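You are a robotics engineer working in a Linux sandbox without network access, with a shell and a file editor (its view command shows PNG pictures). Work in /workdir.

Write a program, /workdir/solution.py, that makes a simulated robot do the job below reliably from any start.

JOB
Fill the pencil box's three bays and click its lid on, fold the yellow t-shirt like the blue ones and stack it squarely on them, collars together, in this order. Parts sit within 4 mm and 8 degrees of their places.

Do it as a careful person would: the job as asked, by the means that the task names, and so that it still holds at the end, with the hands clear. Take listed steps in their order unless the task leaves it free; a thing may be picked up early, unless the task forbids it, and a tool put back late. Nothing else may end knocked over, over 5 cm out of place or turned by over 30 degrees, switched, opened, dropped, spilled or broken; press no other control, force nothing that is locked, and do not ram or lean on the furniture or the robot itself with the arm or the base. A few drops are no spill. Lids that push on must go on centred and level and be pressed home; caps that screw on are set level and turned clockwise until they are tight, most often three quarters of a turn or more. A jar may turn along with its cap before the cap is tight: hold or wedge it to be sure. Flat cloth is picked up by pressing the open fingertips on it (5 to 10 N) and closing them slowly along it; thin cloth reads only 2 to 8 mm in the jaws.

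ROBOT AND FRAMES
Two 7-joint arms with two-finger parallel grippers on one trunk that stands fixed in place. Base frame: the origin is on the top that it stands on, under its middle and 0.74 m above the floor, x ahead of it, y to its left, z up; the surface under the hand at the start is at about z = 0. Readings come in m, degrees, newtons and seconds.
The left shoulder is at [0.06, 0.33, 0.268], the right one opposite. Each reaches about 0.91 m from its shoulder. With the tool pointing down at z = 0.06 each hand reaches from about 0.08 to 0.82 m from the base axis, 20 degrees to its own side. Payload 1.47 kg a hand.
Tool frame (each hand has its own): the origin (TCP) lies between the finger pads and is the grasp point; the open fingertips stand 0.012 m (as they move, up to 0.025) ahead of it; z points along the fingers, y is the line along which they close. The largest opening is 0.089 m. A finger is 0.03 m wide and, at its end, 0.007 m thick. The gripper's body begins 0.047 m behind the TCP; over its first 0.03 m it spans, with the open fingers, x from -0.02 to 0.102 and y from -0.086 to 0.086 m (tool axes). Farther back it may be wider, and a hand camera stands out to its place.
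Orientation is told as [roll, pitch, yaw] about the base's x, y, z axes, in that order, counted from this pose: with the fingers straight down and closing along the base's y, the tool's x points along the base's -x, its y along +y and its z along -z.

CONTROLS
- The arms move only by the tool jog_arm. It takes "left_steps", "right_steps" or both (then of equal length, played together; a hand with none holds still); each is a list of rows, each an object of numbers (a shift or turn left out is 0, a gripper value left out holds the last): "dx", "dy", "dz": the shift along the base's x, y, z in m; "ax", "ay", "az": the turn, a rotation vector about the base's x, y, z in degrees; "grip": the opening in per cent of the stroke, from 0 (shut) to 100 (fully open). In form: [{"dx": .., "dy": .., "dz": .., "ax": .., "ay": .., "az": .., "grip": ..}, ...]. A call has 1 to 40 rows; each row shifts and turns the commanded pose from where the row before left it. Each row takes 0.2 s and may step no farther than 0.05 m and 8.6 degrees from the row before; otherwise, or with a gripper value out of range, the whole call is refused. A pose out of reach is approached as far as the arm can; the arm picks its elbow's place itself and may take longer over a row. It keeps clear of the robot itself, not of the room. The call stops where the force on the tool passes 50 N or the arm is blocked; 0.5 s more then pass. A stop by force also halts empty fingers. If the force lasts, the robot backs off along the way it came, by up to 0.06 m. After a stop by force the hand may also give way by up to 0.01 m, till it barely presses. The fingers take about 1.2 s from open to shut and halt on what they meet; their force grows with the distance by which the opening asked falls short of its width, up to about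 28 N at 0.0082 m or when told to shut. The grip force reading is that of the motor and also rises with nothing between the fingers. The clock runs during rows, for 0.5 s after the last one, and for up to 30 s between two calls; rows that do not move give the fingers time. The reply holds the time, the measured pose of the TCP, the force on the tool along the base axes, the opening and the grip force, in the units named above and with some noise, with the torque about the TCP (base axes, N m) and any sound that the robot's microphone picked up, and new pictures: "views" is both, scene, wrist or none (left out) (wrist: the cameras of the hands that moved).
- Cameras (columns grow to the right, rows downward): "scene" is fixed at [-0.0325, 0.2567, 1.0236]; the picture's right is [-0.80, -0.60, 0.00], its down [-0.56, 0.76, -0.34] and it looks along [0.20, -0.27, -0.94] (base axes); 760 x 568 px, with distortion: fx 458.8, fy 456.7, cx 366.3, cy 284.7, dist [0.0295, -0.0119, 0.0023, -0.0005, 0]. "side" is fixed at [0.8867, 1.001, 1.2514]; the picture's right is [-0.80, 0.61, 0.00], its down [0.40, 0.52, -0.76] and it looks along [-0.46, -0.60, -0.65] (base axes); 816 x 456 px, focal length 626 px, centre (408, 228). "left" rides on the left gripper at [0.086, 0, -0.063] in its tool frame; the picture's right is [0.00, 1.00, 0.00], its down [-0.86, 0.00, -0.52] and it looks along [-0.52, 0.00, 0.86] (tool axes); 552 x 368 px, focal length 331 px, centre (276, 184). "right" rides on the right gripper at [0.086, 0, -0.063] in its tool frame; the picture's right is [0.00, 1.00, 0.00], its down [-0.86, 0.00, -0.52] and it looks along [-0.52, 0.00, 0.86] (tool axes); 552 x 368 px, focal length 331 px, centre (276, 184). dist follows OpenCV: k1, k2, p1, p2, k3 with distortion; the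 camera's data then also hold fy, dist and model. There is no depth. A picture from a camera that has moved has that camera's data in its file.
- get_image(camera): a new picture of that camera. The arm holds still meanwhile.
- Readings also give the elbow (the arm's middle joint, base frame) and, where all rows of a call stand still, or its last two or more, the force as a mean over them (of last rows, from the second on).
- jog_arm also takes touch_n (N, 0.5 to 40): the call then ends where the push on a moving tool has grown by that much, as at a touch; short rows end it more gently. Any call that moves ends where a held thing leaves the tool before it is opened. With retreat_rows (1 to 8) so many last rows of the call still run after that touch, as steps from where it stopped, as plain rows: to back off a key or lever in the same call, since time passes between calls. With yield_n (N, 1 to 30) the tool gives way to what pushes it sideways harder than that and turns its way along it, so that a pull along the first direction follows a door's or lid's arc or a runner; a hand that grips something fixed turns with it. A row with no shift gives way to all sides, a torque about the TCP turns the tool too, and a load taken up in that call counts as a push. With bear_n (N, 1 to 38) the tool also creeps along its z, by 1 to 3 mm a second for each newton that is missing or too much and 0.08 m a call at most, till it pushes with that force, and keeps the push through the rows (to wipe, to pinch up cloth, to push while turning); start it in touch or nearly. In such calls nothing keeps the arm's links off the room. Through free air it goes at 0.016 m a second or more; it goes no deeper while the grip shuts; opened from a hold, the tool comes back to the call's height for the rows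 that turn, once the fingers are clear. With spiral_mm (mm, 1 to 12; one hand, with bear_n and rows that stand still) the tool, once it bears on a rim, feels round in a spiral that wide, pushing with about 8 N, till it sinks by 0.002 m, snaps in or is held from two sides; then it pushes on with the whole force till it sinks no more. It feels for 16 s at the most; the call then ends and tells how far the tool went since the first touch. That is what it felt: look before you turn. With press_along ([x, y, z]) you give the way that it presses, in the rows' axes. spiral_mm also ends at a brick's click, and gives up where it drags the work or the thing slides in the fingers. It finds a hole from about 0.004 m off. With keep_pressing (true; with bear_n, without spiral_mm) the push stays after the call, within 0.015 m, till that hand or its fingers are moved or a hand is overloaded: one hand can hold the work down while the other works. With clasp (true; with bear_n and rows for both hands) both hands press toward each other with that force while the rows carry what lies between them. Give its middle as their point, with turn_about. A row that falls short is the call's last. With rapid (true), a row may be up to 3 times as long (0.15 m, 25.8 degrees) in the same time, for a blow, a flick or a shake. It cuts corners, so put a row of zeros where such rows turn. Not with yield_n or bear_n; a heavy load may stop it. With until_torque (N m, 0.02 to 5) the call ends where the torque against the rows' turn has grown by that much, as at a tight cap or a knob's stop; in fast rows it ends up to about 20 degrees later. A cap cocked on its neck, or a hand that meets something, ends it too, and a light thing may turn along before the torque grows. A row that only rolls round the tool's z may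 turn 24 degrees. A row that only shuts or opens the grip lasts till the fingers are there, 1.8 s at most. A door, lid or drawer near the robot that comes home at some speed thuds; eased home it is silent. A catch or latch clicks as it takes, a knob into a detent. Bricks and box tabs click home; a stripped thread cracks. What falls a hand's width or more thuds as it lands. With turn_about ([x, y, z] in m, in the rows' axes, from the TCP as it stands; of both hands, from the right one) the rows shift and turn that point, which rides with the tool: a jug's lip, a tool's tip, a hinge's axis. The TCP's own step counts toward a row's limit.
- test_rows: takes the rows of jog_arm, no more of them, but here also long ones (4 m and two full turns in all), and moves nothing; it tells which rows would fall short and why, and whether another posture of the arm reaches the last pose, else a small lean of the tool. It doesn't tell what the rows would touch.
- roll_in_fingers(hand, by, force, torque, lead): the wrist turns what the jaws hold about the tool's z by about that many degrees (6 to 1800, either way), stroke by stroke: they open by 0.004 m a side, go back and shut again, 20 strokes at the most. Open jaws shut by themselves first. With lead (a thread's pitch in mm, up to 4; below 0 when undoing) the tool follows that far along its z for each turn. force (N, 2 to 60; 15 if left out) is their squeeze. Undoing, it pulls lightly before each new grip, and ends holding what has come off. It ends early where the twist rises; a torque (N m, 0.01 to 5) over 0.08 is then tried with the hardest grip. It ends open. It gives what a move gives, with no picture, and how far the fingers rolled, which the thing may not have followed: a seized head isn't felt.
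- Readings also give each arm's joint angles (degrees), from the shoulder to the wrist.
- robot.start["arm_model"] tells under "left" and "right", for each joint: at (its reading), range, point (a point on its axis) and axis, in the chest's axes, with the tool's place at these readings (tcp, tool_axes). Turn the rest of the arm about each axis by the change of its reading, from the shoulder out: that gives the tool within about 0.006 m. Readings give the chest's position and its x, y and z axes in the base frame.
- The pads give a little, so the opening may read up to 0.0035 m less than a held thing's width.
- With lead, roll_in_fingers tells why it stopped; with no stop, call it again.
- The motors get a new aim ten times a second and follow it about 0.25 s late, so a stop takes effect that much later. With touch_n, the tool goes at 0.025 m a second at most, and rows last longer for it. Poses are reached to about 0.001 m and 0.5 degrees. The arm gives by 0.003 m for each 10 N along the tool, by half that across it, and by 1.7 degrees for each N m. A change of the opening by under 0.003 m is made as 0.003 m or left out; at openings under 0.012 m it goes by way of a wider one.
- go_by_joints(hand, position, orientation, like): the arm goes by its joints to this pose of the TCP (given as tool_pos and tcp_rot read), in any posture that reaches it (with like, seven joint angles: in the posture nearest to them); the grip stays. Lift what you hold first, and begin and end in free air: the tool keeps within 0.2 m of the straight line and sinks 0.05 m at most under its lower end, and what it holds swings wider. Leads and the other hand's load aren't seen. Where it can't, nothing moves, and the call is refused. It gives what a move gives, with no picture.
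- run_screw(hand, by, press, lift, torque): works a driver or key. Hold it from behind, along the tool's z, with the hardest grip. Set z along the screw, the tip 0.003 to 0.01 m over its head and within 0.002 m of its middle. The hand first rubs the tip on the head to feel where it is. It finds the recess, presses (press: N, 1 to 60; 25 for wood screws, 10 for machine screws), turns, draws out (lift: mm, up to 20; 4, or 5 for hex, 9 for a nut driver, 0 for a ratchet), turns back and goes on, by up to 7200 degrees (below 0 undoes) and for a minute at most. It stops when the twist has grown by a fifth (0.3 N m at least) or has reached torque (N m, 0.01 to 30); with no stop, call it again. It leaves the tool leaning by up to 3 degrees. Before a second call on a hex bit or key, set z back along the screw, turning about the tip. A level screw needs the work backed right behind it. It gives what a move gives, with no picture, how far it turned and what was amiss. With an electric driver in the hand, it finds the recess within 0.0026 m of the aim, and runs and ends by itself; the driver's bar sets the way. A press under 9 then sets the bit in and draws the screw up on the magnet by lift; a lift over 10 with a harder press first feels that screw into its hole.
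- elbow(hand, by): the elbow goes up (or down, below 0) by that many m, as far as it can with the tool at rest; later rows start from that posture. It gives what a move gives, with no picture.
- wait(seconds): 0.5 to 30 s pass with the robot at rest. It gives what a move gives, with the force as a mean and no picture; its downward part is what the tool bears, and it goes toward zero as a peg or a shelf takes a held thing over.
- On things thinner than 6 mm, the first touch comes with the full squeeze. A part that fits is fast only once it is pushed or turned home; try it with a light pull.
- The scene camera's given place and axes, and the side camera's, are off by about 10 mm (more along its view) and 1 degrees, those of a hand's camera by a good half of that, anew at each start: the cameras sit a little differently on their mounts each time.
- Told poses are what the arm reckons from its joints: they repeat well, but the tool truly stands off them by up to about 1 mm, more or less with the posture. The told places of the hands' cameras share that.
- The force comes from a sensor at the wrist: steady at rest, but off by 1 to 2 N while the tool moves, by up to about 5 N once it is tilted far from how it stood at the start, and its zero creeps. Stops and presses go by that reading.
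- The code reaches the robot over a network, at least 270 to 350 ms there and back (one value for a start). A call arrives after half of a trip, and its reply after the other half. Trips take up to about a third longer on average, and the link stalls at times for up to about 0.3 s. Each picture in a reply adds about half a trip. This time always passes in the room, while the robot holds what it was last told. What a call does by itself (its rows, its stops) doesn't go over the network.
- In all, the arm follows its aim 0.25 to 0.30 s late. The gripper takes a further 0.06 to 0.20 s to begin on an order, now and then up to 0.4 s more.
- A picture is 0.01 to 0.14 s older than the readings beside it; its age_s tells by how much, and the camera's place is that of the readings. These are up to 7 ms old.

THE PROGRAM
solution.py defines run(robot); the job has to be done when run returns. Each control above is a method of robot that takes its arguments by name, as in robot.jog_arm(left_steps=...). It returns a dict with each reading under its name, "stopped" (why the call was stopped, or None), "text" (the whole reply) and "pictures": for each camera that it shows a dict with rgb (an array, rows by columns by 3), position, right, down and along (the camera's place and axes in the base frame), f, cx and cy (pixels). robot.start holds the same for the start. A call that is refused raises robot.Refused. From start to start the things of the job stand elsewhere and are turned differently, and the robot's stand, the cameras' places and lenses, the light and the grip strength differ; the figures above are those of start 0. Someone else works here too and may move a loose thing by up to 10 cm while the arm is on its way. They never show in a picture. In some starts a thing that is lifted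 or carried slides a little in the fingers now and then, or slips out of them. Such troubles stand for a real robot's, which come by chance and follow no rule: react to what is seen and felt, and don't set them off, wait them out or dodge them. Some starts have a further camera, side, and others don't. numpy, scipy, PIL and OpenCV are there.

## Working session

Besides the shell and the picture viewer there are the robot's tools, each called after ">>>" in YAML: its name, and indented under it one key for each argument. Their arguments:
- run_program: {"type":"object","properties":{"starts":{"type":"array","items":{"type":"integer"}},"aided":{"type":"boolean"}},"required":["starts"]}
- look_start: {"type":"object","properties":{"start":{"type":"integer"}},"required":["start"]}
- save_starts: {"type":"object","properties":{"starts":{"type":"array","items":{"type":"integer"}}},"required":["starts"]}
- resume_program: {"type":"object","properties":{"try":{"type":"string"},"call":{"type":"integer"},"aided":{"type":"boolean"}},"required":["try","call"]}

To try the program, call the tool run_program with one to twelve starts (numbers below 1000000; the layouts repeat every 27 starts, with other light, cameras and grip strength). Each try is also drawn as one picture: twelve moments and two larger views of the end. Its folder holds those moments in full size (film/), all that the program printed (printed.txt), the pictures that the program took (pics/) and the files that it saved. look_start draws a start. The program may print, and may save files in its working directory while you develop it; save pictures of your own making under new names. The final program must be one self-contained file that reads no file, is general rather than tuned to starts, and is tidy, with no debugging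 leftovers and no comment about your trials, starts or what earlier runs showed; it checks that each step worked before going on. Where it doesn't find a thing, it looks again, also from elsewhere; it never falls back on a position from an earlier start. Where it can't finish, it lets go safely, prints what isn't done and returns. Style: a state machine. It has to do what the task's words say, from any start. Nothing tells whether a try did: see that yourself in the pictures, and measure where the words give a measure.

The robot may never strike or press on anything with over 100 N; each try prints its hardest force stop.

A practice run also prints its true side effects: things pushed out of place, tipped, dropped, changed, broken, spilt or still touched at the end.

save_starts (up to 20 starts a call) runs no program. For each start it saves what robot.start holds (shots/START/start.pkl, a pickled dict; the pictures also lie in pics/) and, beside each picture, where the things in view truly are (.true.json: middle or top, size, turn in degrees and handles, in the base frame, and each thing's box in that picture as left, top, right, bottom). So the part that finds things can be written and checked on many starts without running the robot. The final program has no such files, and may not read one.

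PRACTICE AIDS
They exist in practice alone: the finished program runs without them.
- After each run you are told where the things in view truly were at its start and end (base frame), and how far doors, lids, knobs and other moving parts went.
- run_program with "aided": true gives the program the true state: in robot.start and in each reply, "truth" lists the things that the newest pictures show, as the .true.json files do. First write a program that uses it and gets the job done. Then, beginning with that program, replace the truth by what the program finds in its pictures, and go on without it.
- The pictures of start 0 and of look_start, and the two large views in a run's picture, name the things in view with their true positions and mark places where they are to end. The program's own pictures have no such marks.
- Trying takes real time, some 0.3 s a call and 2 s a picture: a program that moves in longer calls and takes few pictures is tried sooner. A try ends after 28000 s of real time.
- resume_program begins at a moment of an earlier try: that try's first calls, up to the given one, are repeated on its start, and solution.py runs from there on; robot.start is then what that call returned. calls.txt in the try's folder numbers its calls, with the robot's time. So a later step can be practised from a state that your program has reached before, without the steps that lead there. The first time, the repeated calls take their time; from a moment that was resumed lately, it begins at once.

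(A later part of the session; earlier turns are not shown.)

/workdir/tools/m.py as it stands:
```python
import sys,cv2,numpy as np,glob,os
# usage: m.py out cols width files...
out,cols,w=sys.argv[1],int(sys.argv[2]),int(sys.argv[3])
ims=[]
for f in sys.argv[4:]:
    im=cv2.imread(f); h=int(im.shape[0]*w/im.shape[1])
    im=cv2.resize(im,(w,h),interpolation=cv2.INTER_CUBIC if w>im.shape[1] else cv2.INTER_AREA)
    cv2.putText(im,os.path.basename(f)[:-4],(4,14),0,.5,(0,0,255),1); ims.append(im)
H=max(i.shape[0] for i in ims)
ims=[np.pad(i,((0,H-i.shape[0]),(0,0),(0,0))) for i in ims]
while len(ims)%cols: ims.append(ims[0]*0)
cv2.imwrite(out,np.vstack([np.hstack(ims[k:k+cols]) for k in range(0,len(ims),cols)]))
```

View /workdir/view/a.png

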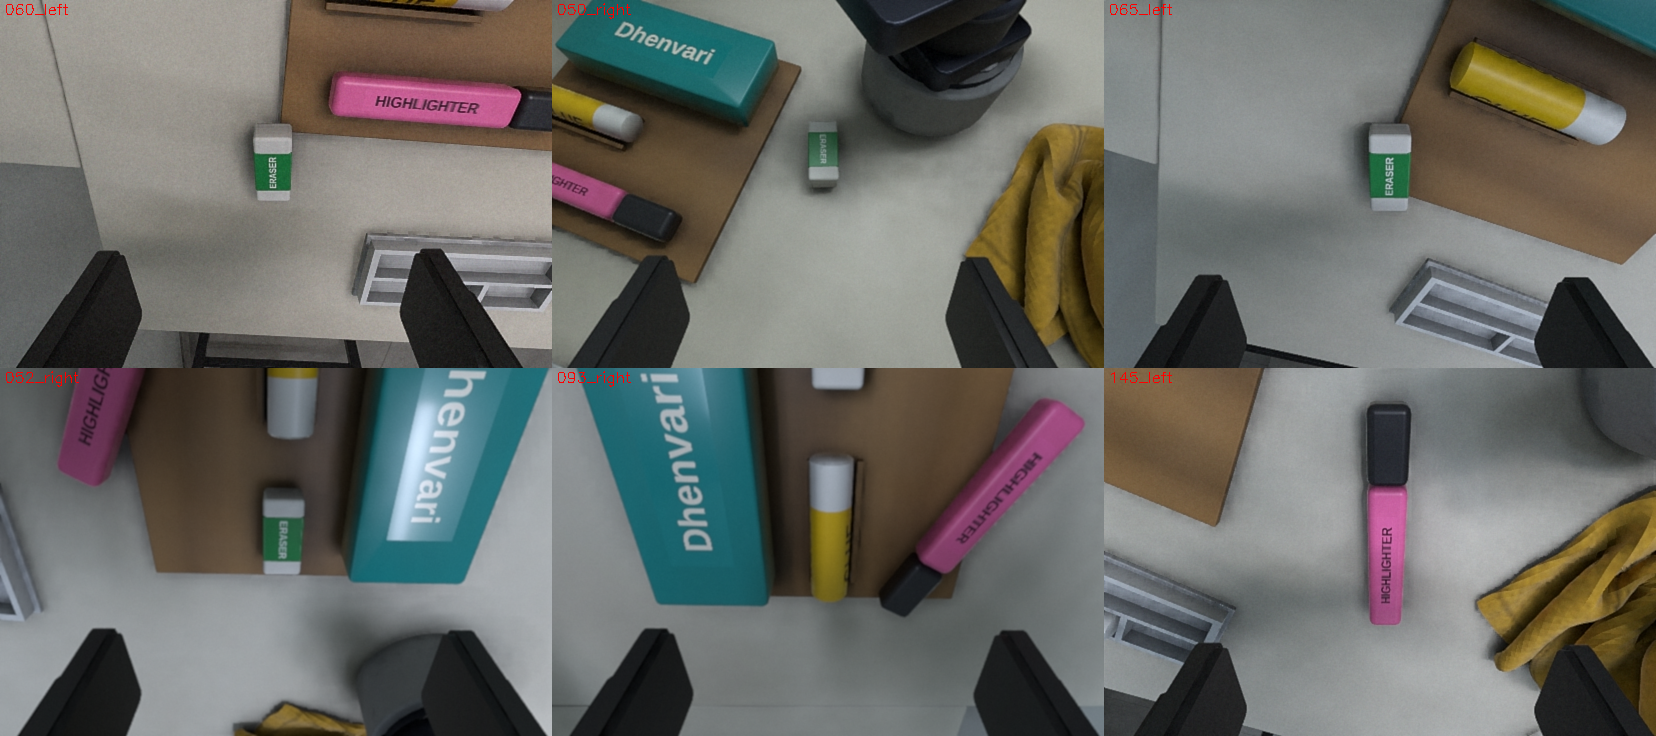

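```bash
cd /workdir && cat exp/cl.py exp/e5.py tools/looks.py tools/env.py tools/shots.py tools/mock.py; ls runs | sed 's/_start.*//' | uniq -c; nproc; free -g | head -2; python3 -c "import mujoco" ; which gcc g++ cc; pip list 2>/dev/null | head -40
```

```text
MOCK='START' in os.environ
N=(0,0)
def ring(xy,r,z=0.0): return at_height(xy+(heading(np.radians(np.arange(0,360,45)))*r).T,z)
def see(rig,pts,d,**k):
    v=look(rig,pts,d,**k); return v,shirt(rig)
def yellow_points(v,z=0.005):
    rgb=cv2.GaussianBlur(v.rgb.astype(np.float32),(0,0),0.8)
    m=(rgb[...,2]<0.55*rgb[...,0])&(rgb[...,1]>0.66*rgb[...,0])&(rgb[...,0]>60)
    n,lab,st,cen=cv2.connectedComponentsWithStats(m.astype(np.uint8))
    vv,uu=np.nonzero(lab==1+np.argmax(st[1:,4]))
    return v.on_plane(np.stack([uu,vv],1),z)
def frame_of(s):
    c=np.array(s['own_corners'])[:,:2]; mid=(c[0]+c[1])/2
    a=angle_of(c[1]-c[0])+np.pi/2
    if heading(a)@(np.array(s['centre'][:2])-mid)<0: a+=np.pi
    return Place(mid,a)   # x toward the collar
def arc(F,p,q,lean,apex=0.75,end=0.012):
    p=np.array(p,float); q=np.array(q,float); d=np.linalg.norm(p-q)/2; out=unit(F.out(p)-F.out(q))
    return [(at_height(F.out(p+(q-p)*f),0.012+(end-0.012)*f+d*apex*h),0,out*lean*f) for f,h in ((0.2,0.65),(0.5,1),(0.8,0.6),(1,0))]
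def one(rig,stroke,hover=0.07,hands=HANDS):
    ps=[p for p in (stroke.plan(rig,h,hover=hover) for h in hands) if p]
    return ps and [min(ps,key=lambda p:p.cost)]
def perform(rig,plans,opening=0.035,mode='pos',depth=-0.0005,shut=0.0,pics=(),release=None,step=0.048):
    if not plans or not all(plans): raise Setback('no plan')
    log('plans',[(p.hand[0],round(float(p.cost),1),[int(np.degrees(np.arccos(min(1,-a[2,2])))) for _,a in p.poses[2:-1]]) for p in plans],mode)
    rig.stand_clear(other_hand(plans[0].hand),plans[0].postures[:1] if len(plans)>1 else plans[0].postures)
    for p in plans:
        rig.travel(p); log('   posture off',np.degrees(np.abs(rig.joints(p.hand)-p.postures[0]).max()).round())
    both=lambda rows:{p.hand:[dict(r) for r in rows] for p in plans}
    def join(*parts): return {p.hand:sum((x[p.hand] for x in parts),[]) for p in plans}
    rig.jog(both([grip_row(opening)]))
    closing=both([grip_row(o) for o in np.linspace(opening,shut,3)[1:]] if shut<opening else [{}])
    if mode=='bear': depth+=0.003
    rig.jog(rig.rows({p.hand:[(p.poses[1][0]+UP*(depth+d),p.poses[1][1]) for d in (0.014,0.004,0)] for p in plans}))
    if mode=='bear': rig.jog(join(both([{},{}]),closing),bear_n=7,press_along=[0,0,-1])
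    else: rig.jog(closing)
    first=2
    for k in pics:
        rig.jog(rig.rows({p.hand:p.poses[first:k+4] for p in plans},step),most=16); first=k+4
        if 'side' in rig.robot.start['pictures'] or 1:
            try: rig.call('get_image',camera='side')
            except Setback: pass
    rig.jog(rig.rows({p.hand:p.poses[first:-1] for p in plans},step),most=16)
    rig.jog(join(both([grip_row(release or opening)]),rig.rows({p.hand:p.poses[-1:] for p in plans},0.04)))
def guarded(f):
    def run(robot):
        try: f(robot)
        except Exception:
            import traceback; log(traceback.format_exc())
    return run
BASE=9
def late(rig,T,k):
    hf,tr=[('collar2','fold'),('hem2','foldflip'),('collar1','open'),('hem1','openflip')][k%4]
    log('variant',k,hf,tr)
    S=Place(T.out((0.3,0.27)),T.angle+np.pi/2)
    v,s=see(rig,at_height(S.out([(x,y) for x in(-.23,.23) for y in(-.12,.12)]),0),0.45)
    F=Place(S.out((-0.2,0)),S.angle)
    P=F.into(yellow_points(v,0.01)) if not MOCK else np.array([[0,-.08],[.42,.08]])
    lo,hi=np.percentile(P,[0.5,99.5],axis=0); F=Place(F.out((lo[0],(lo[1]+hi[1])/2)),F.angle); w=(hi[1]-lo[1])/2; log('strip',lo,hi)
    ys=(w-0.025,0.025-w) if hf[-1]=='2' else (0,)
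    if hf[0]=='c': st=[Stroke(F.out((0.37,y)),F.angle+np.pi/2*(y!=0),arc(F,(0.37,y),(0.045,y),0.9,0.55,0.025),0.6) for y in ys]
    else: st=[Stroke(F.out((0.02,y)),F.angle+np.pi/2*(y!=0),arc(F,(0.02,y),(0.385,y),0.9,0.55,0.03),0.6) for y in ys]
    perform(rig,plan_pair(rig,st) if len(st)>1 else one(rig,st[0]),0.035,'bear',0.004)
    c=F.out((0.11 if hf[0]=='c' else 0.32,0))
    v,s=see(rig,ring(c,0.17),0.4)
    G=Place(c,F.angle+(0 if hf[0]=='c' else np.pi))  # x toward the fold
    P=G.into(yellow_points(v,0.015)) if not MOCK else np.array([[-.11,-.08],[.11,.08]])
    lo,hi=np.percentile(P,[0.5,99.5],axis=0); G=Place(G.out((lo+hi)/2),G.angle); log('packet',hi-lo); h=(hi-lo)[0]/2
    if tr[0]=='o': G=Place(G.xy,G.angle+np.pi)
    p=G.out((h-(0.032 if tr[0]=='f' else 0.05),0))
    d=-1 if 'flip' in tr else 1
    D=Place(S.xy,G.angle)
    way=[(at_height(G.out((-0.03,0)),0.15),0,N)]+[(at_height(D.out((x*d,0)),z),0,N) for x,z in ((-0.14,0.23),(-0.1,0.17),(0.08,0.015))]
    perform(rig,one(rig,Stroke(p,G.angle+np.pi/2,way,0.0)) or one(rig,Stroke(p,G.angle,way,0.0)),0.05,'bear',0.01,pics=(1,),release=0.06)
    see(rig,ring(S.xy,0.17),0.4)
@guarded
def run(robot):
    rig,T,th=setup(robot)
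    if START%27==26: return late(rig,T,START//27 if MOCK else int(os.path.basename(os.getcwd())[:3]))
    k=[1,2,4,7,5,6,0,3,8,9,10,15].index(START%27)
    W=Place(T.out((T.into(np.zeros(2))[0]-0.19,0)),T.angle)
    s=th['yellow t-shirt']; c=np.array(s['centre'][:2])
    rig.heaps['shirt']=(at_height(c,0),at_height(c,0.03),0.085)
    hand=HANDS[k%2]
    for n,(d,sl,sd) in enumerate(((0.42,(0,0),0),(0.3,(0.3,0),2.1),(0.3,(-0.3,0),-2.1))):
        look(rig,ring(T.out((0,-0.06)),0.16 if n else 0.22),d,hands=[hand],slant=sl,side=T.angle+sd)
    b=th['pencil box']; B=Place(b['centre'],np.radians(b['yaw']))
    look(rig,ring(B.xy,0.05),0.19,hands=[hand],side=B.angle+np.pi/2)
    v,_=see(rig,ring(c,0.13),0.38,hands=['left'])
    rot=np.radians([0,-50][k//3%2]); to=W.out((0.5,0.28)); via=W.out((0.5,0.1))
    opening,shut,z=[(0.088,0.088,0.015),(0.088,0.03,0.02),(0.06,0.0,0.03)][k%3]
    log('S0',opening,shut,z,rot)
    st=Stroke(c,T.angle+0.35,[(at_height(via,z),0,N),(at_height(to,z),rot,N)],1.5)
    p=one(rig,st,0.15,['left']) or one(rig,Stroke(c+heading(T.angle)*0.03,st.ridge,st.waypoints,1.5),0.12,['left'])
    if p: p[0].poses[2]=(p[0].poses[1][0]+UP*z,p[0].poses[1][1])
    perform(rig,p,opening,'pos',z,shut,step=0.03)
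    rig.heaps['shirt']=(at_height(to,0),at_height(to,0.03),0.085)
    v,s2=see(rig,ring(to,0.14),0.36)
    if MOCK: s2=dict(centre=to,own_corners=[(np.array(p[:2])-c)@turn2(rot).T+to for p in s['own_corners']])
    s=s2; c=np.array(s['centre'][:2])
    P2,P3=(np.array(s['own_corners'][i][:2]) for i in (2,3))
    H=Place(c,angle_of(P3-P2))
    P2=H.out(H.into(P2)+(0,-0.03)); P3=H.out(H.into(P3)+(0.0,0.012))
    S=Place(W.out((0.53,0.25)),W.angle+np.radians(195)); half=0.205
    turn=wrap(S.angle-np.pi/2-H.angle); log('turn',turn)
    def path(p,sg,turn):
        top=S.out((-0.12,sg*half))
        return [(at_height((p+top)/2,0.22),turn*0.5,N),(at_height(top,0.32),turn,N),(at_height(S.out((-0.03,sg*half)),0.18),turn,N),(at_height(S.out((0.14,sg*half)),0.02),turn,N)]
    perform(rig,plan_pair(rig,[Stroke(P2,H.angle+0.3+np.pi/2,path(P2,1,turn-0.3),0.9),Stroke(P3,H.angle+0.8+np.pi/2,path(P3,-1,turn-0.8),0.9)],0.13),0.04,'pos',0.001)
    del rig.heaps['shirt']
    v,s=see(rig,at_height(S.out([(-.15,-.17),(-.15,.17),(.15,-.25),(.15,.25)]),0),0.5)
    if MOCK: s=dict(own_corners=S.out([(-0.12,-0.152),(-0.12,0.152),(0.14,-0.22),(0.14,0.22)]),centre=S.xy)
    F=frame_of(s); mode=['pos','bear'][k%2]
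    ridge=[0,np.pi/2][k//2%2]; log('S2',ridge,mode)
    strokes=[]
    for c in np.array(s['own_corners'])[:2,:2]:
        y=F.into(c)[1]; y-=np.sign(y)*(0.012 if ridge else 0.022); x0=0.022 if ridge else 0.012; turn=wrap(S.angle-F.angle)
        way=[(at_height(S.out((x,y)),z),turn,N) for x,z in ((0.05,0.25),(0.25,0.47),(0.2,0.39),(-0.1,0.11),(-0.195,0.008))]
        strokes.append(Stroke(F.out((x0,y)),F.angle+ridge,way))
    perform(rig,plan_pair(rig,strokes,0.06),0.035,mode)
    outline=at_height(S.out([(-.23,-.17),(-.23,.17),(.12,-.26),(.12,.26),(.23,.1),(.23,-.1)]),0)
    v,s=see(rig,outline,0.55)
    if MOCK: s=dict(own_corners=S.out([(-0.21,-0.152),(-0.21,0.152),(0.11,-0.248),(0.11,0.248)]),centre=S.xy)
    F=frame_of(s); C=F.into(np.array(s['own_corners'])); log('corners',C.round(3).tolist())
    for sg in (1,-1):
        for part in ('sleeve','hem'):
            P=F.into(yellow_points(v)) if not MOCK else np.repeat(C,2,0)
            if part=='sleeve':
                P=P[P[:,0]>0.22]; e=(P[:,1]*sg).max(); p=P[P[:,1]*sg>e-0.045].mean(0)
            else:
                e=P[np.argmax(P@[-0.7,sg*0.7])]; p=e+(0.02,-sg*0.022)
            q=(p[0],sg*0.185-p[1]); log('fold',part,p,q)
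            perform(rig,one(rig,Stroke(F.out(p),F.angle+[0,np.pi/2][k//6],arc(F,p,q,0.8),0.3)),0.035 if part=='sleeve' else 0.028,mode)
            v,s=see(rig,outline,0.52)
        break
import sys,glob,os,cv2,numpy as np
sys.path.insert(0,'/workdir/tools')
from cam import *
# usage: looks.py out size half run starts... : orthophotos (table frame) of the single hand pictures, one row a start
out,size,half,run=sys.argv[1],int(sys.argv[2]),float(sys.argv[3]),sys.argv[4]
sel=eval(os.environ.get('SEL','slice(None)')); cols=int(os.environ.get('COLS',0))
rows=[]
for s in sys.argv[5:]:
    d=glob.glob(f'/workdir/runs/{run}_start{s}')[0]; ims=[]
    a=np.radians(truth(int(s)%27)['pencil box lid']['yaw'])
    for f in sorted(glob.glob(d+'/pics/*_left.png')+glob.glob(d+'/pics/*_right.png')):
        if os.path.exists(f.rsplit('_',1)[0]+'_scene.png'): continue
        p=loadpic(f); rgb=p['rgb'].astype(float)
        m=(rgb[...,2]<0.45*rgb[...,0])&(rgb[...,1]>0.68*rgb[...,0])&(rgb[...,0]>70)
        n,lab,st,cen=cv2.connectedComponentsWithStats(m.astype(np.uint8))
        if n<2 or st[1:,4].max()<1500: continue
        vv,uu=np.nonzero(lab==1+np.argmax(st[1:,4]))
        ray=p['along']+np.outer((uu-p['cx'])/p['f'],p['right'])+np.outer((vv-p['cy'])/p['f'],p['down'])
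        P=(p['position']-ray*p['position'][2]/ray[:,2:])[:,:2]
        R=np.array([[np.cos(a),-np.sin(a)],[np.sin(a),np.cos(a)]]); Q=P@R; c=(Q.min(0)+Q.max(0))/2
        X,Y=np.meshgrid(np.linspace(-half,half,size),np.linspace(half,-half,size))
        W=(np.stack([X,Y],-1)+c)@R.T
        uv=proj(p,np.dstack([W,0*X+0.005])).astype(np.float32)
        im=cv2.remap(p['rgb'],uv[...,0],uv[...,1],cv2.INTER_CUBIC)[:,:,::-1].copy()
        cv2.putText(im,s+':'+os.path.basename(f)[:5],(2,12),0,.45,(0,0,255),1); ims.append(im)
    rows.append(ims[sel])
if cols:
    al=sum(rows,[]); rows=[al[k:k+cols] for k in range(0,len(al),cols)]
n=max(map(len,rows)); z=np.zeros((size,size,3),np.uint8)
cv2.imwrite(out,np.vstack([np.hstack(r+[z]*(n-len(r))) for r in rows]))
import runpy,os,sys,time,numpy as np
os.environ.setdefault('START','1'); os.environ['OMP_NUM_THREADS']='1'
sys.path.insert(0,'/workdir/tools')
from mock import Mock
import cam
exec(open('/workdir/solution.py').read())
def world(i):
    global START
    START=i
    return setup(Mock(i%27,globals()))
def show(plans):
    return plans and [(p.hand[0],round(float(p.cost),1),[int(np.degrees(np.arccos(min(1,-a[2,2])))) for _,a in p.poses[2:-1]]) for p in plans]
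np.set_printoptions(suppress=True,linewidth=200)
def world2(s):
    rig,T,th=world(s); A=np.radians(135 if T.angle>0 else -135); u=(T.xy@-heading(A))+0.2
    bench=Place(-turn2(A)@[0.39+round((u-0.39)/0.05)*0.05,0.365 if A>0 else 0.265],A)
    u,v=heading(bench.angle),heading(bench.angle+np.pi/2)
    rig.walls=[(u,u@bench.out((-0.165,0))),(-v,-v@bench.out((0,0.81))),(-u,-u@bench.out((1.33,0)))]
    rig.now['truth']=list(th.values())
    return rig,bench,T,th
import sys,glob,os,cv2,numpy as np
sys.path.insert(0,'/workdir/tools')
from cam import *
from calls import calls
def shots(d):
    """[(file, picture, truth dict)] for the get_image calls of hand cameras"""
    C=[(a['camera'],r) for c,a,r in calls(d) if c=='get_image' and a['camera'] in('left','right')]
    F=[f for f in sorted(glob.glob(d+'/pics/*_left.png')+glob.glob(d+'/pics/*_right.png')) if not os.path.exists(f.rsplit('_',1)[0]+'_scene.png')]
    return [(f,loadpic(f),{t['name']:t for t in r.get('truth',[])}) for f,(h,r) in zip(F[len(F)-len(C):],C)]
def plan_view(p,c,a,half,size,z=0.004):
    R=np.array([[np.cos(a),-np.sin(a)],[np.sin(a),np.cos(a)]])
    X,Y=np.meshgrid(np.linspace(-half,half,size),np.linspace(half,-half,size))
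    W=np.stack([X,Y],-1)@R.T+c
    uv=proj(p,np.dstack([W,0*X+z])).astype(np.float32)-0.5
    im=cv2.remap(p['rgb'],uv[...,0],uv[...,1],cv2.INTER_CUBIC)[:,:,::-1].copy()
    def px(P):
        q=(np.array(P[:2])-c)@R; return int((q[0]+half)/2/half*size),int((half-q[1])/2/half*size)
    return im,px
def tile(ims,cols,out):
    while len(ims)%cols: ims.append(ims[0]*0)
    cv2.imwrite(out,np.vstack([np.hstack(ims[k:k+cols]) for k in range(0,len(ims),cols)]))
"""Kinematic stand-in for the robot: checks that a script plans and runs."""
import sys,os,runpy,numpy as np
sys.path.insert(0,'/workdir/tools')
from cam import start,truth
from scipy.spatial.transform import Rotation
class Mock:
    class Refused(Exception): pass
    def __init__(s,i,G):
        s.start=start(i); s.start['truth']=list(truth(i).values()); s.G=G
        s.arms={h:G['Arm'](s.start['arm_model'][h],np.array(s.start['chest position'])) for h in('left','right')}
        s.q={h:np.radians(s.start[h+'_joint angles']) for h in s.arms}; s.w={h:.0888 for h in s.arms}; s.t=0
    def reply(s,stopped=None):
        r=dict(stopped=stopped,text='',time_s=round(s.t,1),truth=s.start['truth'],pictures=s.start['pictures'])
        for h,a in s.arms.items():
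            p,R=a.pose(s.q[h][None])
            r[h+'_tool_pos']=p[0].round(4).tolist(); r[h+'_tcp_rot']=Rotation.from_matrix(R[0]@np.diag([-1.,1,-1])).as_euler('xyz',degrees=True).tolist()
            r[h+'_joint angles']=np.degrees(s.q[h]).round(1).tolist(); r[h+'_gripper_width']=s.w[h]; r[h+'_wrist_force']=[0,0,0]
        return r
    def jog_arm(s,left_steps=None,right_steps=None,touch_n=None,**k):
        for h,rows in(('left',left_steps),('right',right_steps)):
            if not rows: continue
            a=s.arms[h];p,R=a.pose(s.q[h][None]);p,R=p[0],R[0]
            for r in rows:
                p=p+[r.get(x,0) for x in('dx','dy','dz')];R=Rotation.from_rotvec([r.get(x,0) for x in('ax','ay','az')],degrees=True).as_matrix()@R
                if touch_n: p[2]=max(p[2],0.022)
                q,m=a.solve(s.q[h][None],(p,R),5);s.q[h]=q[0];s.t+=.2
                if m[0]>.003: print('FALLS SHORT',p)
                if 'grip' in r: s.w[h]=max(.004,r['grip']*.000888)
        s.t+=.9
        return s.reply()
    def go_by_joints(s,hand,position,orientation,like):
        s.t+=1+np.abs(np.radians(like)-s.q[hand]).max(); s.q[hand]=np.radians(like); return s.reply()
    def get_image(s,camera): s.t+=.6; return s.reply()
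    def test_rows(s,**k): return s.reply()
    def wait(s,seconds): s.t+=seconds; return s.reply()
if __name__=='__main__':
  for i in sys.argv[1:]:
    os.environ['START']=i; print('=====',i)
    G=runpy.run_path('/workdir/solution.py')
    try: G['run'](Mock(int(i)%27,G))
    except G['Setback'] as e: print('SETBACK',e)
      1 003
      1 004
      4 005
     11 006
     12 007
     12 008
     12 009
      1 010
      1 011
     12 012
2
               total        used        free      shared  buff/cache   available
Mem:               3           0           3           0           0           3which: no gcc in (/usr/local/sbin:/usr/local/bin:/usr/sbin:/usr/bin:/sbin:/bin)
which: no g++ in (/usr/local/sbin:/usr/local/bin:/usr/sbin:/usr/bin:/sbin:/bin)
which: no cc in (/usr/local/sbin:/usr/local/bin:/usr/sbin:/usr/bin:/sbin:/bin)
```

```bash
cd /workdir && ls runs | grep 009; rm -f view/a.png; python3 tools/looks.py view/a.png 270 0.3 009 28 29 31 34 32 33 2>&1 | tail -3 || true; ls view/a.png
```

```text
009_start0
009_start1
009_start10
009_start15
009_start2
009_start3
009_start4
009_start5
009_start6
009_start7
009_start8
009_start9
    d=glob.glob(f'/workdir/runs/{run}_start{s}')[0]; ims=[]
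      ~~~~~~~~~~~~~~~~~~~~~~~~~~~~~~~~~~~~~~~~~~^^^
IndexError: list index out of rangels: cannot access 'view/a.png': No such file or directory
```

```bash
cd /workdir && rm -f view/a.png; SEL='slice(-6,None)' python3 tools/looks.py view/a.png 300 0.3 009 1 2 4 7 5 2>&1 | tail -3
```

```text
(no output)
```

View /workdir/view/a.png

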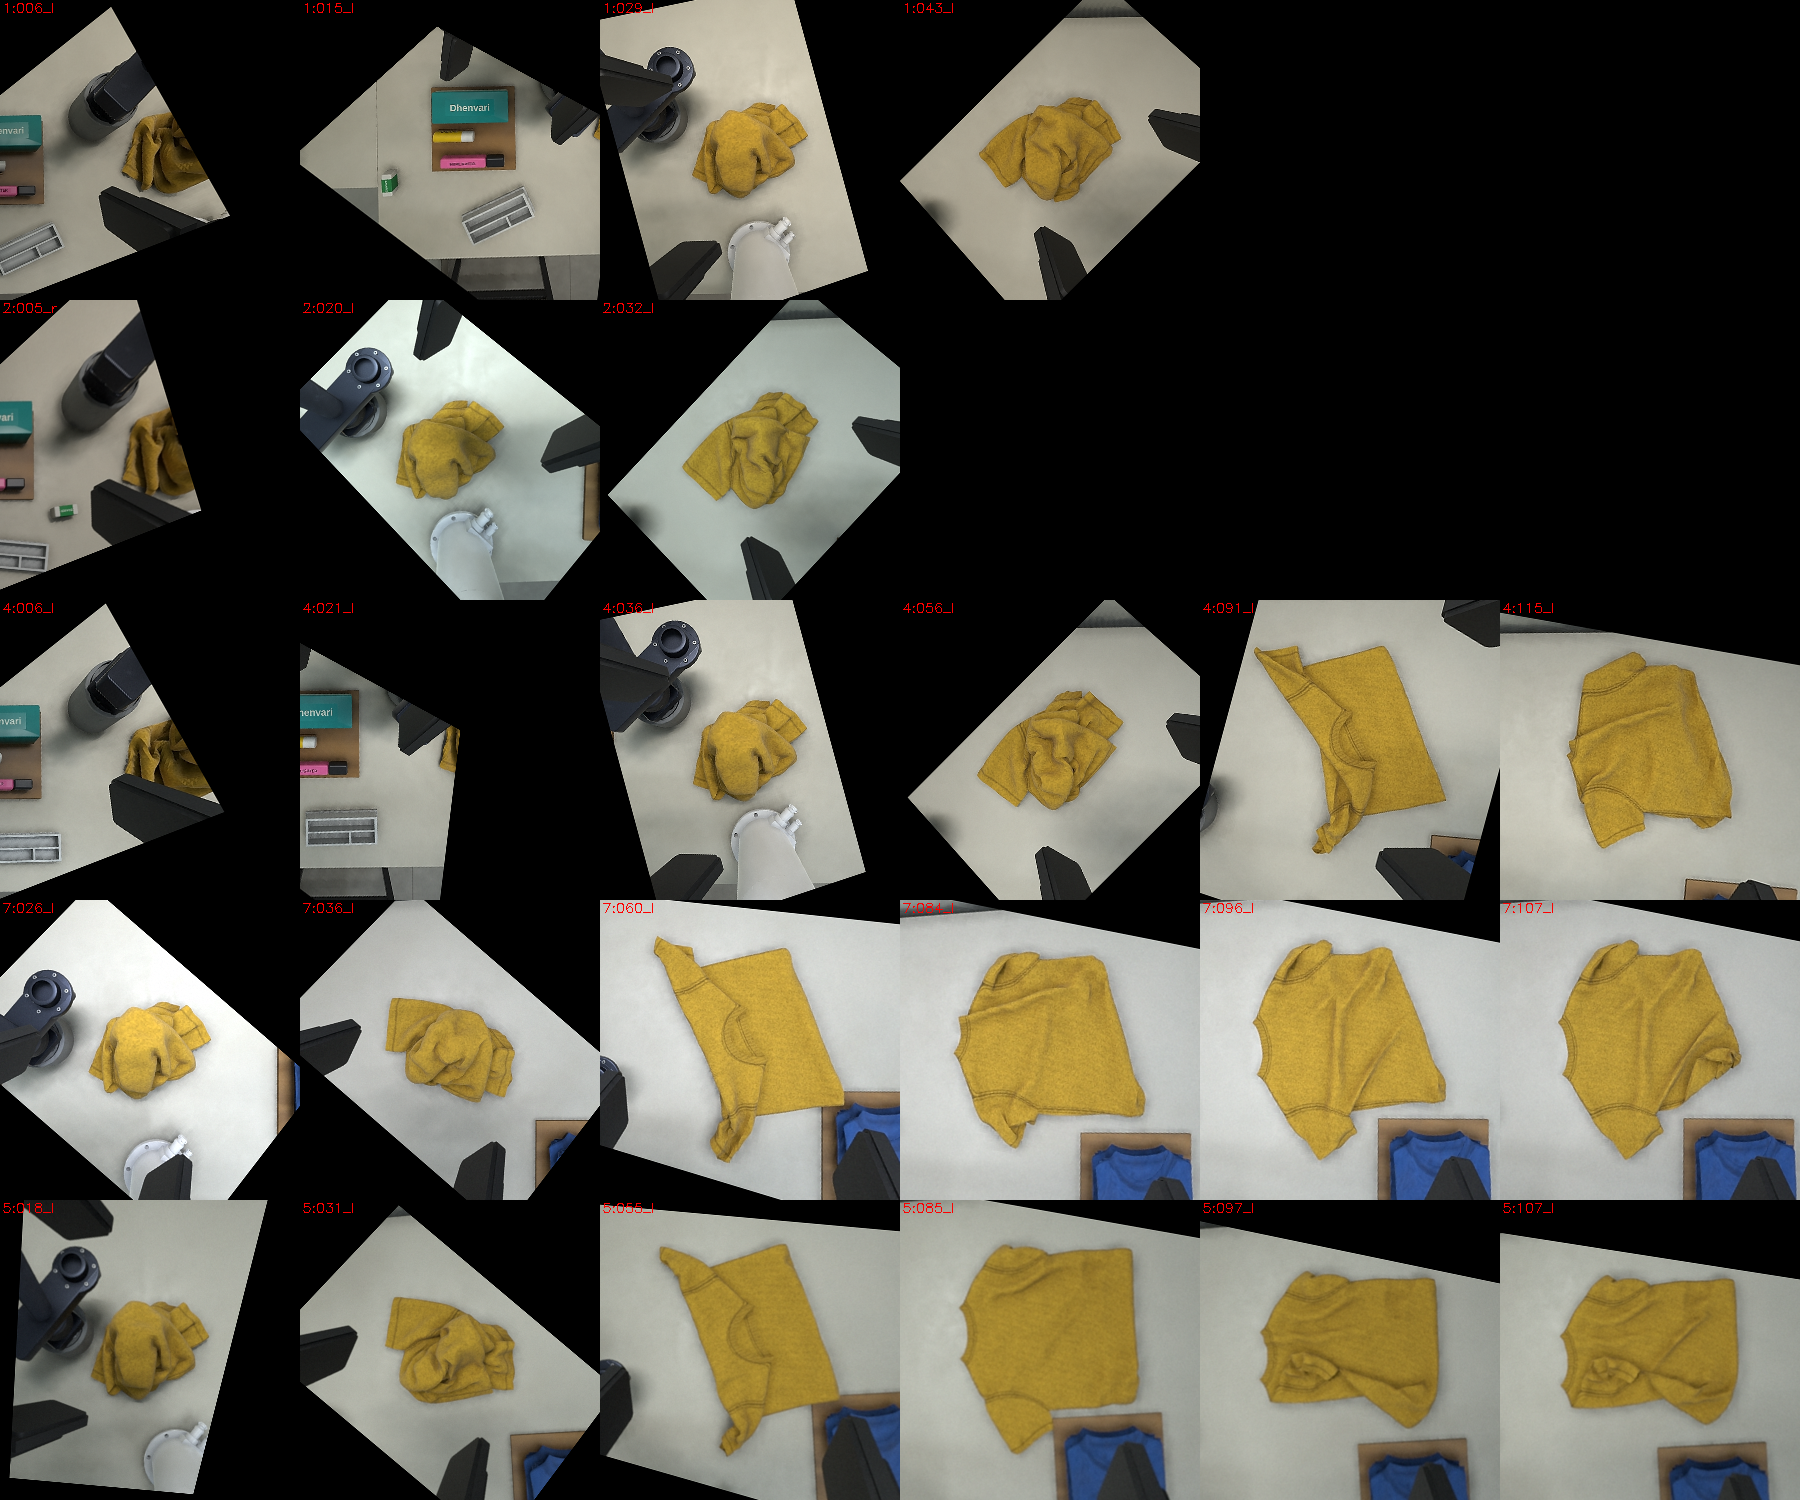

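```bash
cd /workdir && ls runs/008_start26/pics runs/010*/pics runs/011*/pics | grep png | tr '\n' ' '; rm -f view/a.png; python3 tools/m.py view/a.png 3 600 $(ls runs/008_start26/pics/*.png | grep -v 000_ | head -6) $(ls runs/010*/pics/*.png | tail -3) ; cut -c1-150 runs/010*/log.txt
```

```text
000_left.png 000_right.png 000_scene.png 000_side.png 014_left.png 021_left.png 021_right.png 021_scene.png 028_left.png 043_left.png 061_left.png 063_left.png 065_left.png 086_left.png 093_side.png 099_left.png 064_left.png 066_left.png 086_left.png 100_side.png 105_right.png variant 10 collar1 open
  #1 go_by_joints real 1.3 (352) t=145.8  ('l', [0.2795, 0.0105, 0.3944], [1.1, 0.7, 0.2], 0.0883)
  #2 get_image real 0.8 (353) t=None 
    shirt {'centre': [0.422, 0.007, 0.008], 'top_z': 0.036, 'own_corners': [[0.285, 0.181, 0.011], [0.243, 0.144, 0.018], [0.533, -0.017, 0.021], [0.4
strip [-0.0068626  -0.08329687] [0.40399124 0.08293481]
plans [('r', 0.6, [20, 10, 20, 41, 41])] bear
  #3 go_by_joints real 1.9 (355) t=149.2  ('l', [0.3705, 0.2179, 0.3499], [0.3, 0.0, -0.3], 0.0883)
  #4 go_by_joints real 2.7 (359) t=153.9  ('r', [-0.2292, -0.0785, 0.5603], [-0.6, 0.5, 0.0], 0.0301)
  #5 go_by_joints real 1.4 (360) t=156.1  ('r', [-0.2571, -0.3419, 1.0272], [-2.0, 1.2, 0.6], 0.0301)
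  #6 go_by_joints real 1.2 (362) t=158.0  ('r', [0.2058, 0.0657, 0.8184], [-0.7, 0.4, 0.4], 0.0301)
  #7 go_by_joints real 2.1 (364) t=160.1  ('r', [0.4842, -0.0971, 0.3089], [0.4, 0.1, 0.5], 0.0301)
  #8 go_by_joints real 1.2 (365) t=162.0  ('r', [0.5181, -0.1081, 0.0966], [0.3, 0.1, 0.3], 0.0301)
   posture off 3.0
  #9 jog_arm real 0.7 (366) t=163.2  ('r', [0.5178, -0.1078, 0.0968], [0.5, 0.2, 0.3], 0.0352)
  #10 jog_arm real 4.1 (370) t=164.9  ('r', [0.517, -0.1081, 0.0343], [0.6, -0.4, 0.6], 0.0352)
  #11 jog_arm real 43.8 (414) t=171.3  ('r', [0.5179, -0.1073, 0.0323], [-1.1, -0.6, 8.1], 0.0045)
  #12 jog_arm real 46.7 (460) t=174.4  ('r', [0.2805, 0.1284, 0.0487], [0.5, -0.3, 1.5], 0.004)
  #13 jog_arm real 14.3 (475) t=176.4  ('r', [0.2795, 0.129, 0.121], [0.8, -0.3, 0.3], 0.0347)
  #14 go_by_joints real 5.3 (481) t=180.0  ('r', [0.1834, -0.1982, 0.4872], [0.2, -0.1, 1.3], 0.0347)
  #15 go_by_joints real 1.4 (482) t=181.9  ('r', [-0.1107, -0.1969, 0.6779], [-0.4, 0.8, 0.7], 0.0347)
  #16 go_by_joints real 2.2 (484) t=183.6  ('r', [-0.1657, -0.1416, 0.3213], [-0.4, 0.4, 0.5], 0.0347)
  #17 go_by_joints real 1.3 (486) t=185.4  ('r', [-0.2847, -0.0408, 0.2001], [0.3, 0.4, -0.3], 0.0347)
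  #18 go_by_joints real 1.3 (487) t=187.2  ('l', [0.289, 0.0479, 0.3042], [0.8, 1.2, 0.1], 0.0883)
  #19 get_image real 0.8 (488) t=None 
    shirt {'centre': [0.327, 0.097, 0.016], 'top_z': 0.074, 'own_corners': [[0.271, 0.193, 0.011], [0.228, 0.156, 0.018], [0.365, 0.166, 0.021], [0.32
packet [0.20474884 0.16986116]
plans [('l', 0.0, [0, 0, 0, 0, 0])] bear
  #20 go_by_joints real 1.7 (490) t=190.3  ('l', [0.2714, 0.1388, 0.0939], [0.1, 0.3, -0.3], 0.0883)
   posture off 2.0
  #21 jog_arm real 1.5 (491) t=192.0  ('l', [0.2714, 0.1388, 0.0938], [0.0, 0.2, -0.3], 0.0504)
  #22 jog_arm real 5.9 (497) t=193.4  ('l', [0.2716, 0.1387, 0.0375], [0.4, 0.6, 1.3], 0.0504)
  #23 jog_arm real 23.4 (521) t=196.9  ('l', [0.2733, 0.1383, 0.0331], [-0.2, 0.1, 6.5], 0.0056)
  #24 jog_arm real 20.6 (541) t=200.0  ('l', [0.4968, -0.0882, 0.2512], [0.3, 0.3, -0.2], 0.0051)
  #25 get_image real 2.9 (544) t=None 
  #26 jog_arm real 13.8 (558) t=202.7  ('l', [0.3434, 0.067, 0.0394], [0.2, 0.1, 0.1], 0.0051)
  #27 jog_arm real 12.6 (571) t=205.0  ('l', [0.3423, 0.0672, 0.1088], [0.6, 0.3, -0.1], 0.0595)
  #28 go_by_joints real 4.9 (576) t=206.9  ('l', [0.3576, 0.0407, 0.3044], [1.1, 0.9, 0.3], 0.0595)
  #29 jog_arm real 1.1 (577) t=208.6  ('l', [0.3578, 0.0406, 0.3044], [1.3, 0.8, 0.1], 0.0883)
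  #30 get_image real 1.0 (578) t=None 
    shirt {'centre': [0.409, -0.018, 0.022], 'top_z': 0.072, 'own_corners': [[0.393, -0.034, 0.004], [0.302, 0.069, 0.005], [0.437, 0.087, 0.008], [0.
```

View /workdir/view/a.png

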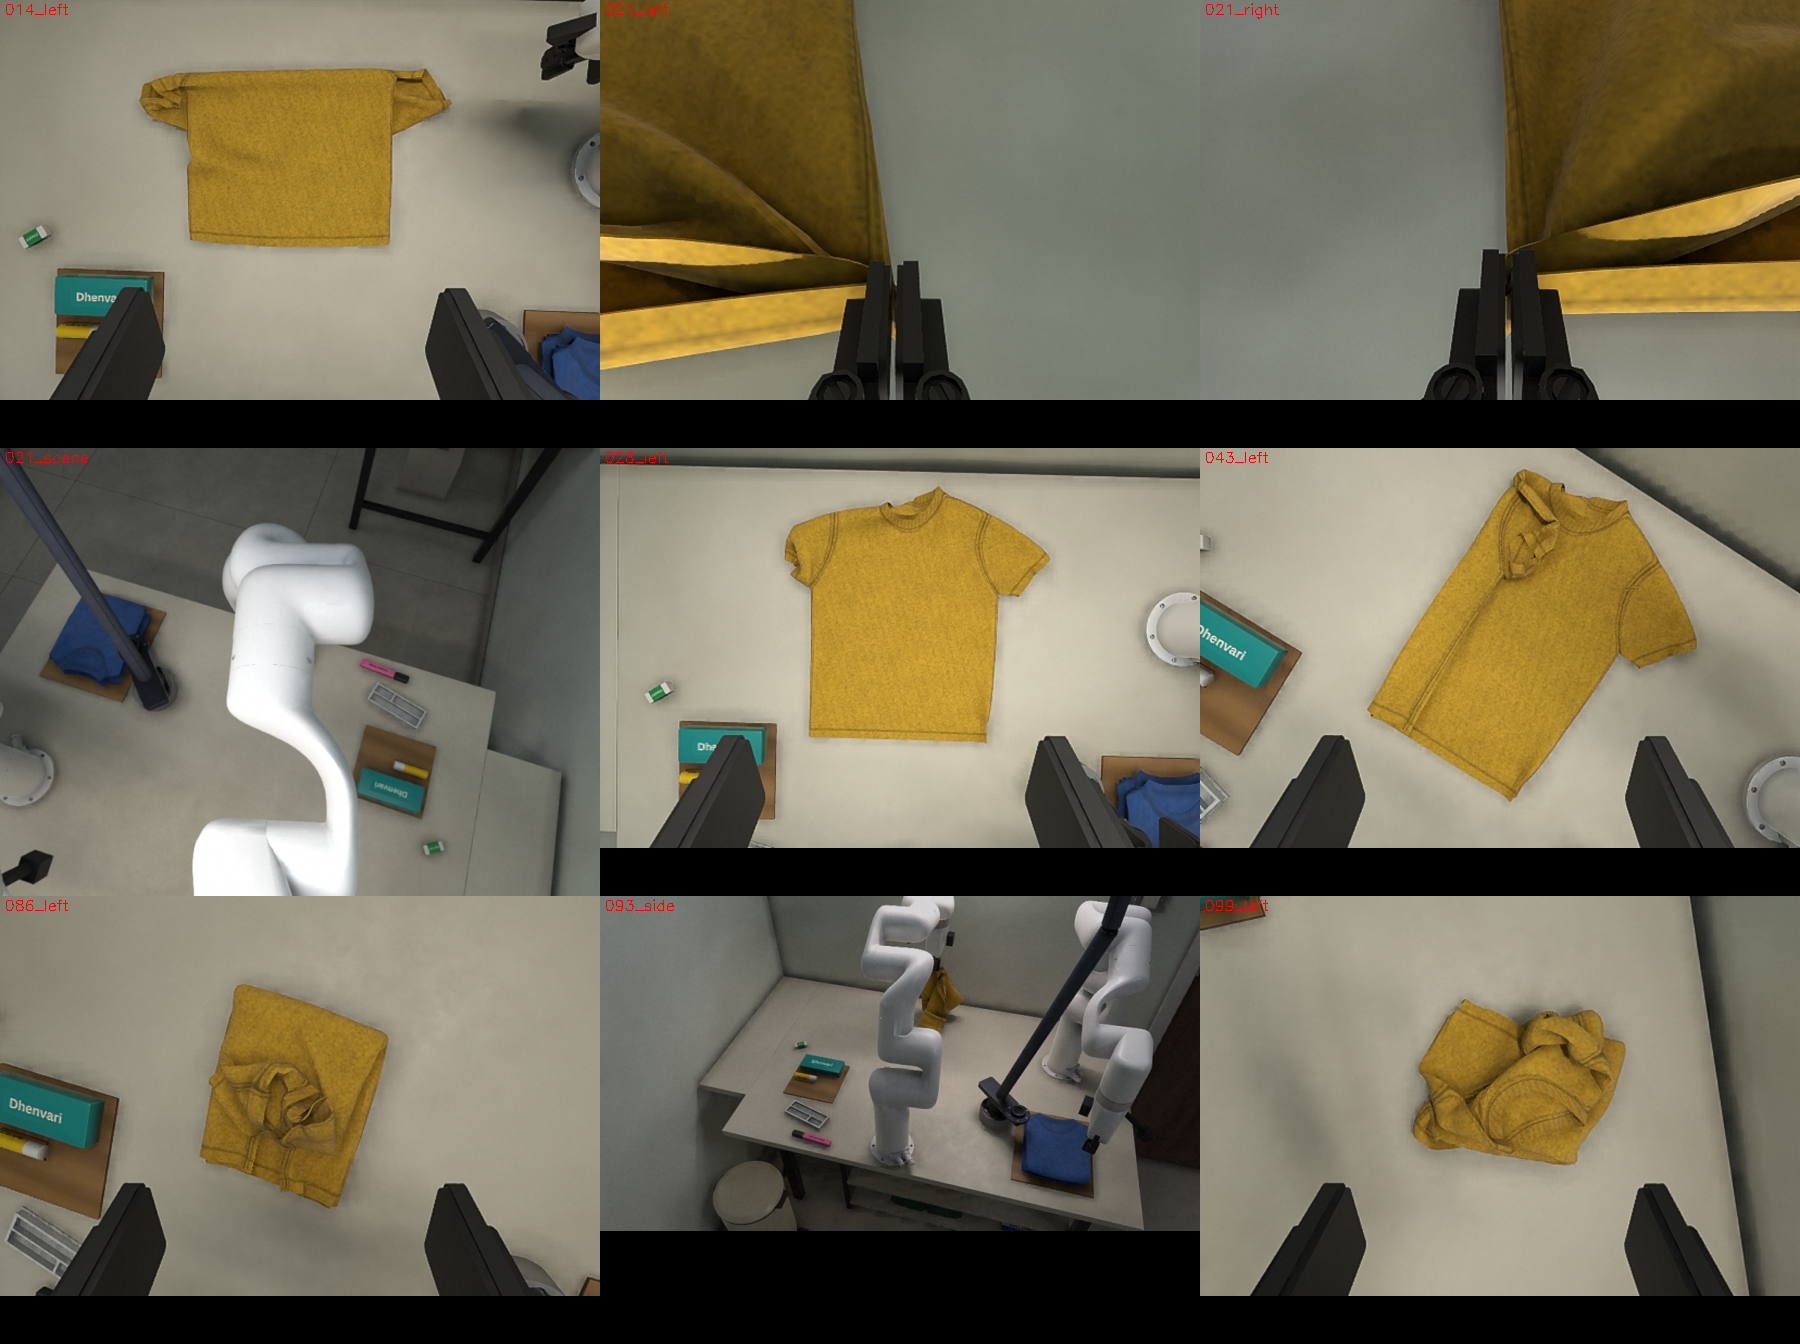

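```bash
cd /workdir && rm -f view/a.png; python3 tools/m.py view/a.png 2 900 runs/010_start26/pics/065_left.png runs/011_start26/pics/086_left.png; sed -n 36,50p runs/008_start26/calls.txt | cut -c1-150; head -3 runs/011_start26/log.txt | cut -c1-200
```

```text
36 125.8 s jog_arm
37 129.5 s go_by_joints
38 131.4 s go_by_joints
39 134.3 s go_by_joints
40 136.7 s go_by_joints
41 139.0 s go_by_joints
42 141.7 s go_by_joints
43 143.6 s jog_arm
44 143.9 s get_image
variant 11 hem1 openflip
  #1 go_by_joints real 1.3 (2) t=145.6  ('l', [0.2799, 0.0112, 0.3941], [1.2, 0.7, 0.4], 0.0883)
  #2 get_image real 0.9 (3) t=None 
```

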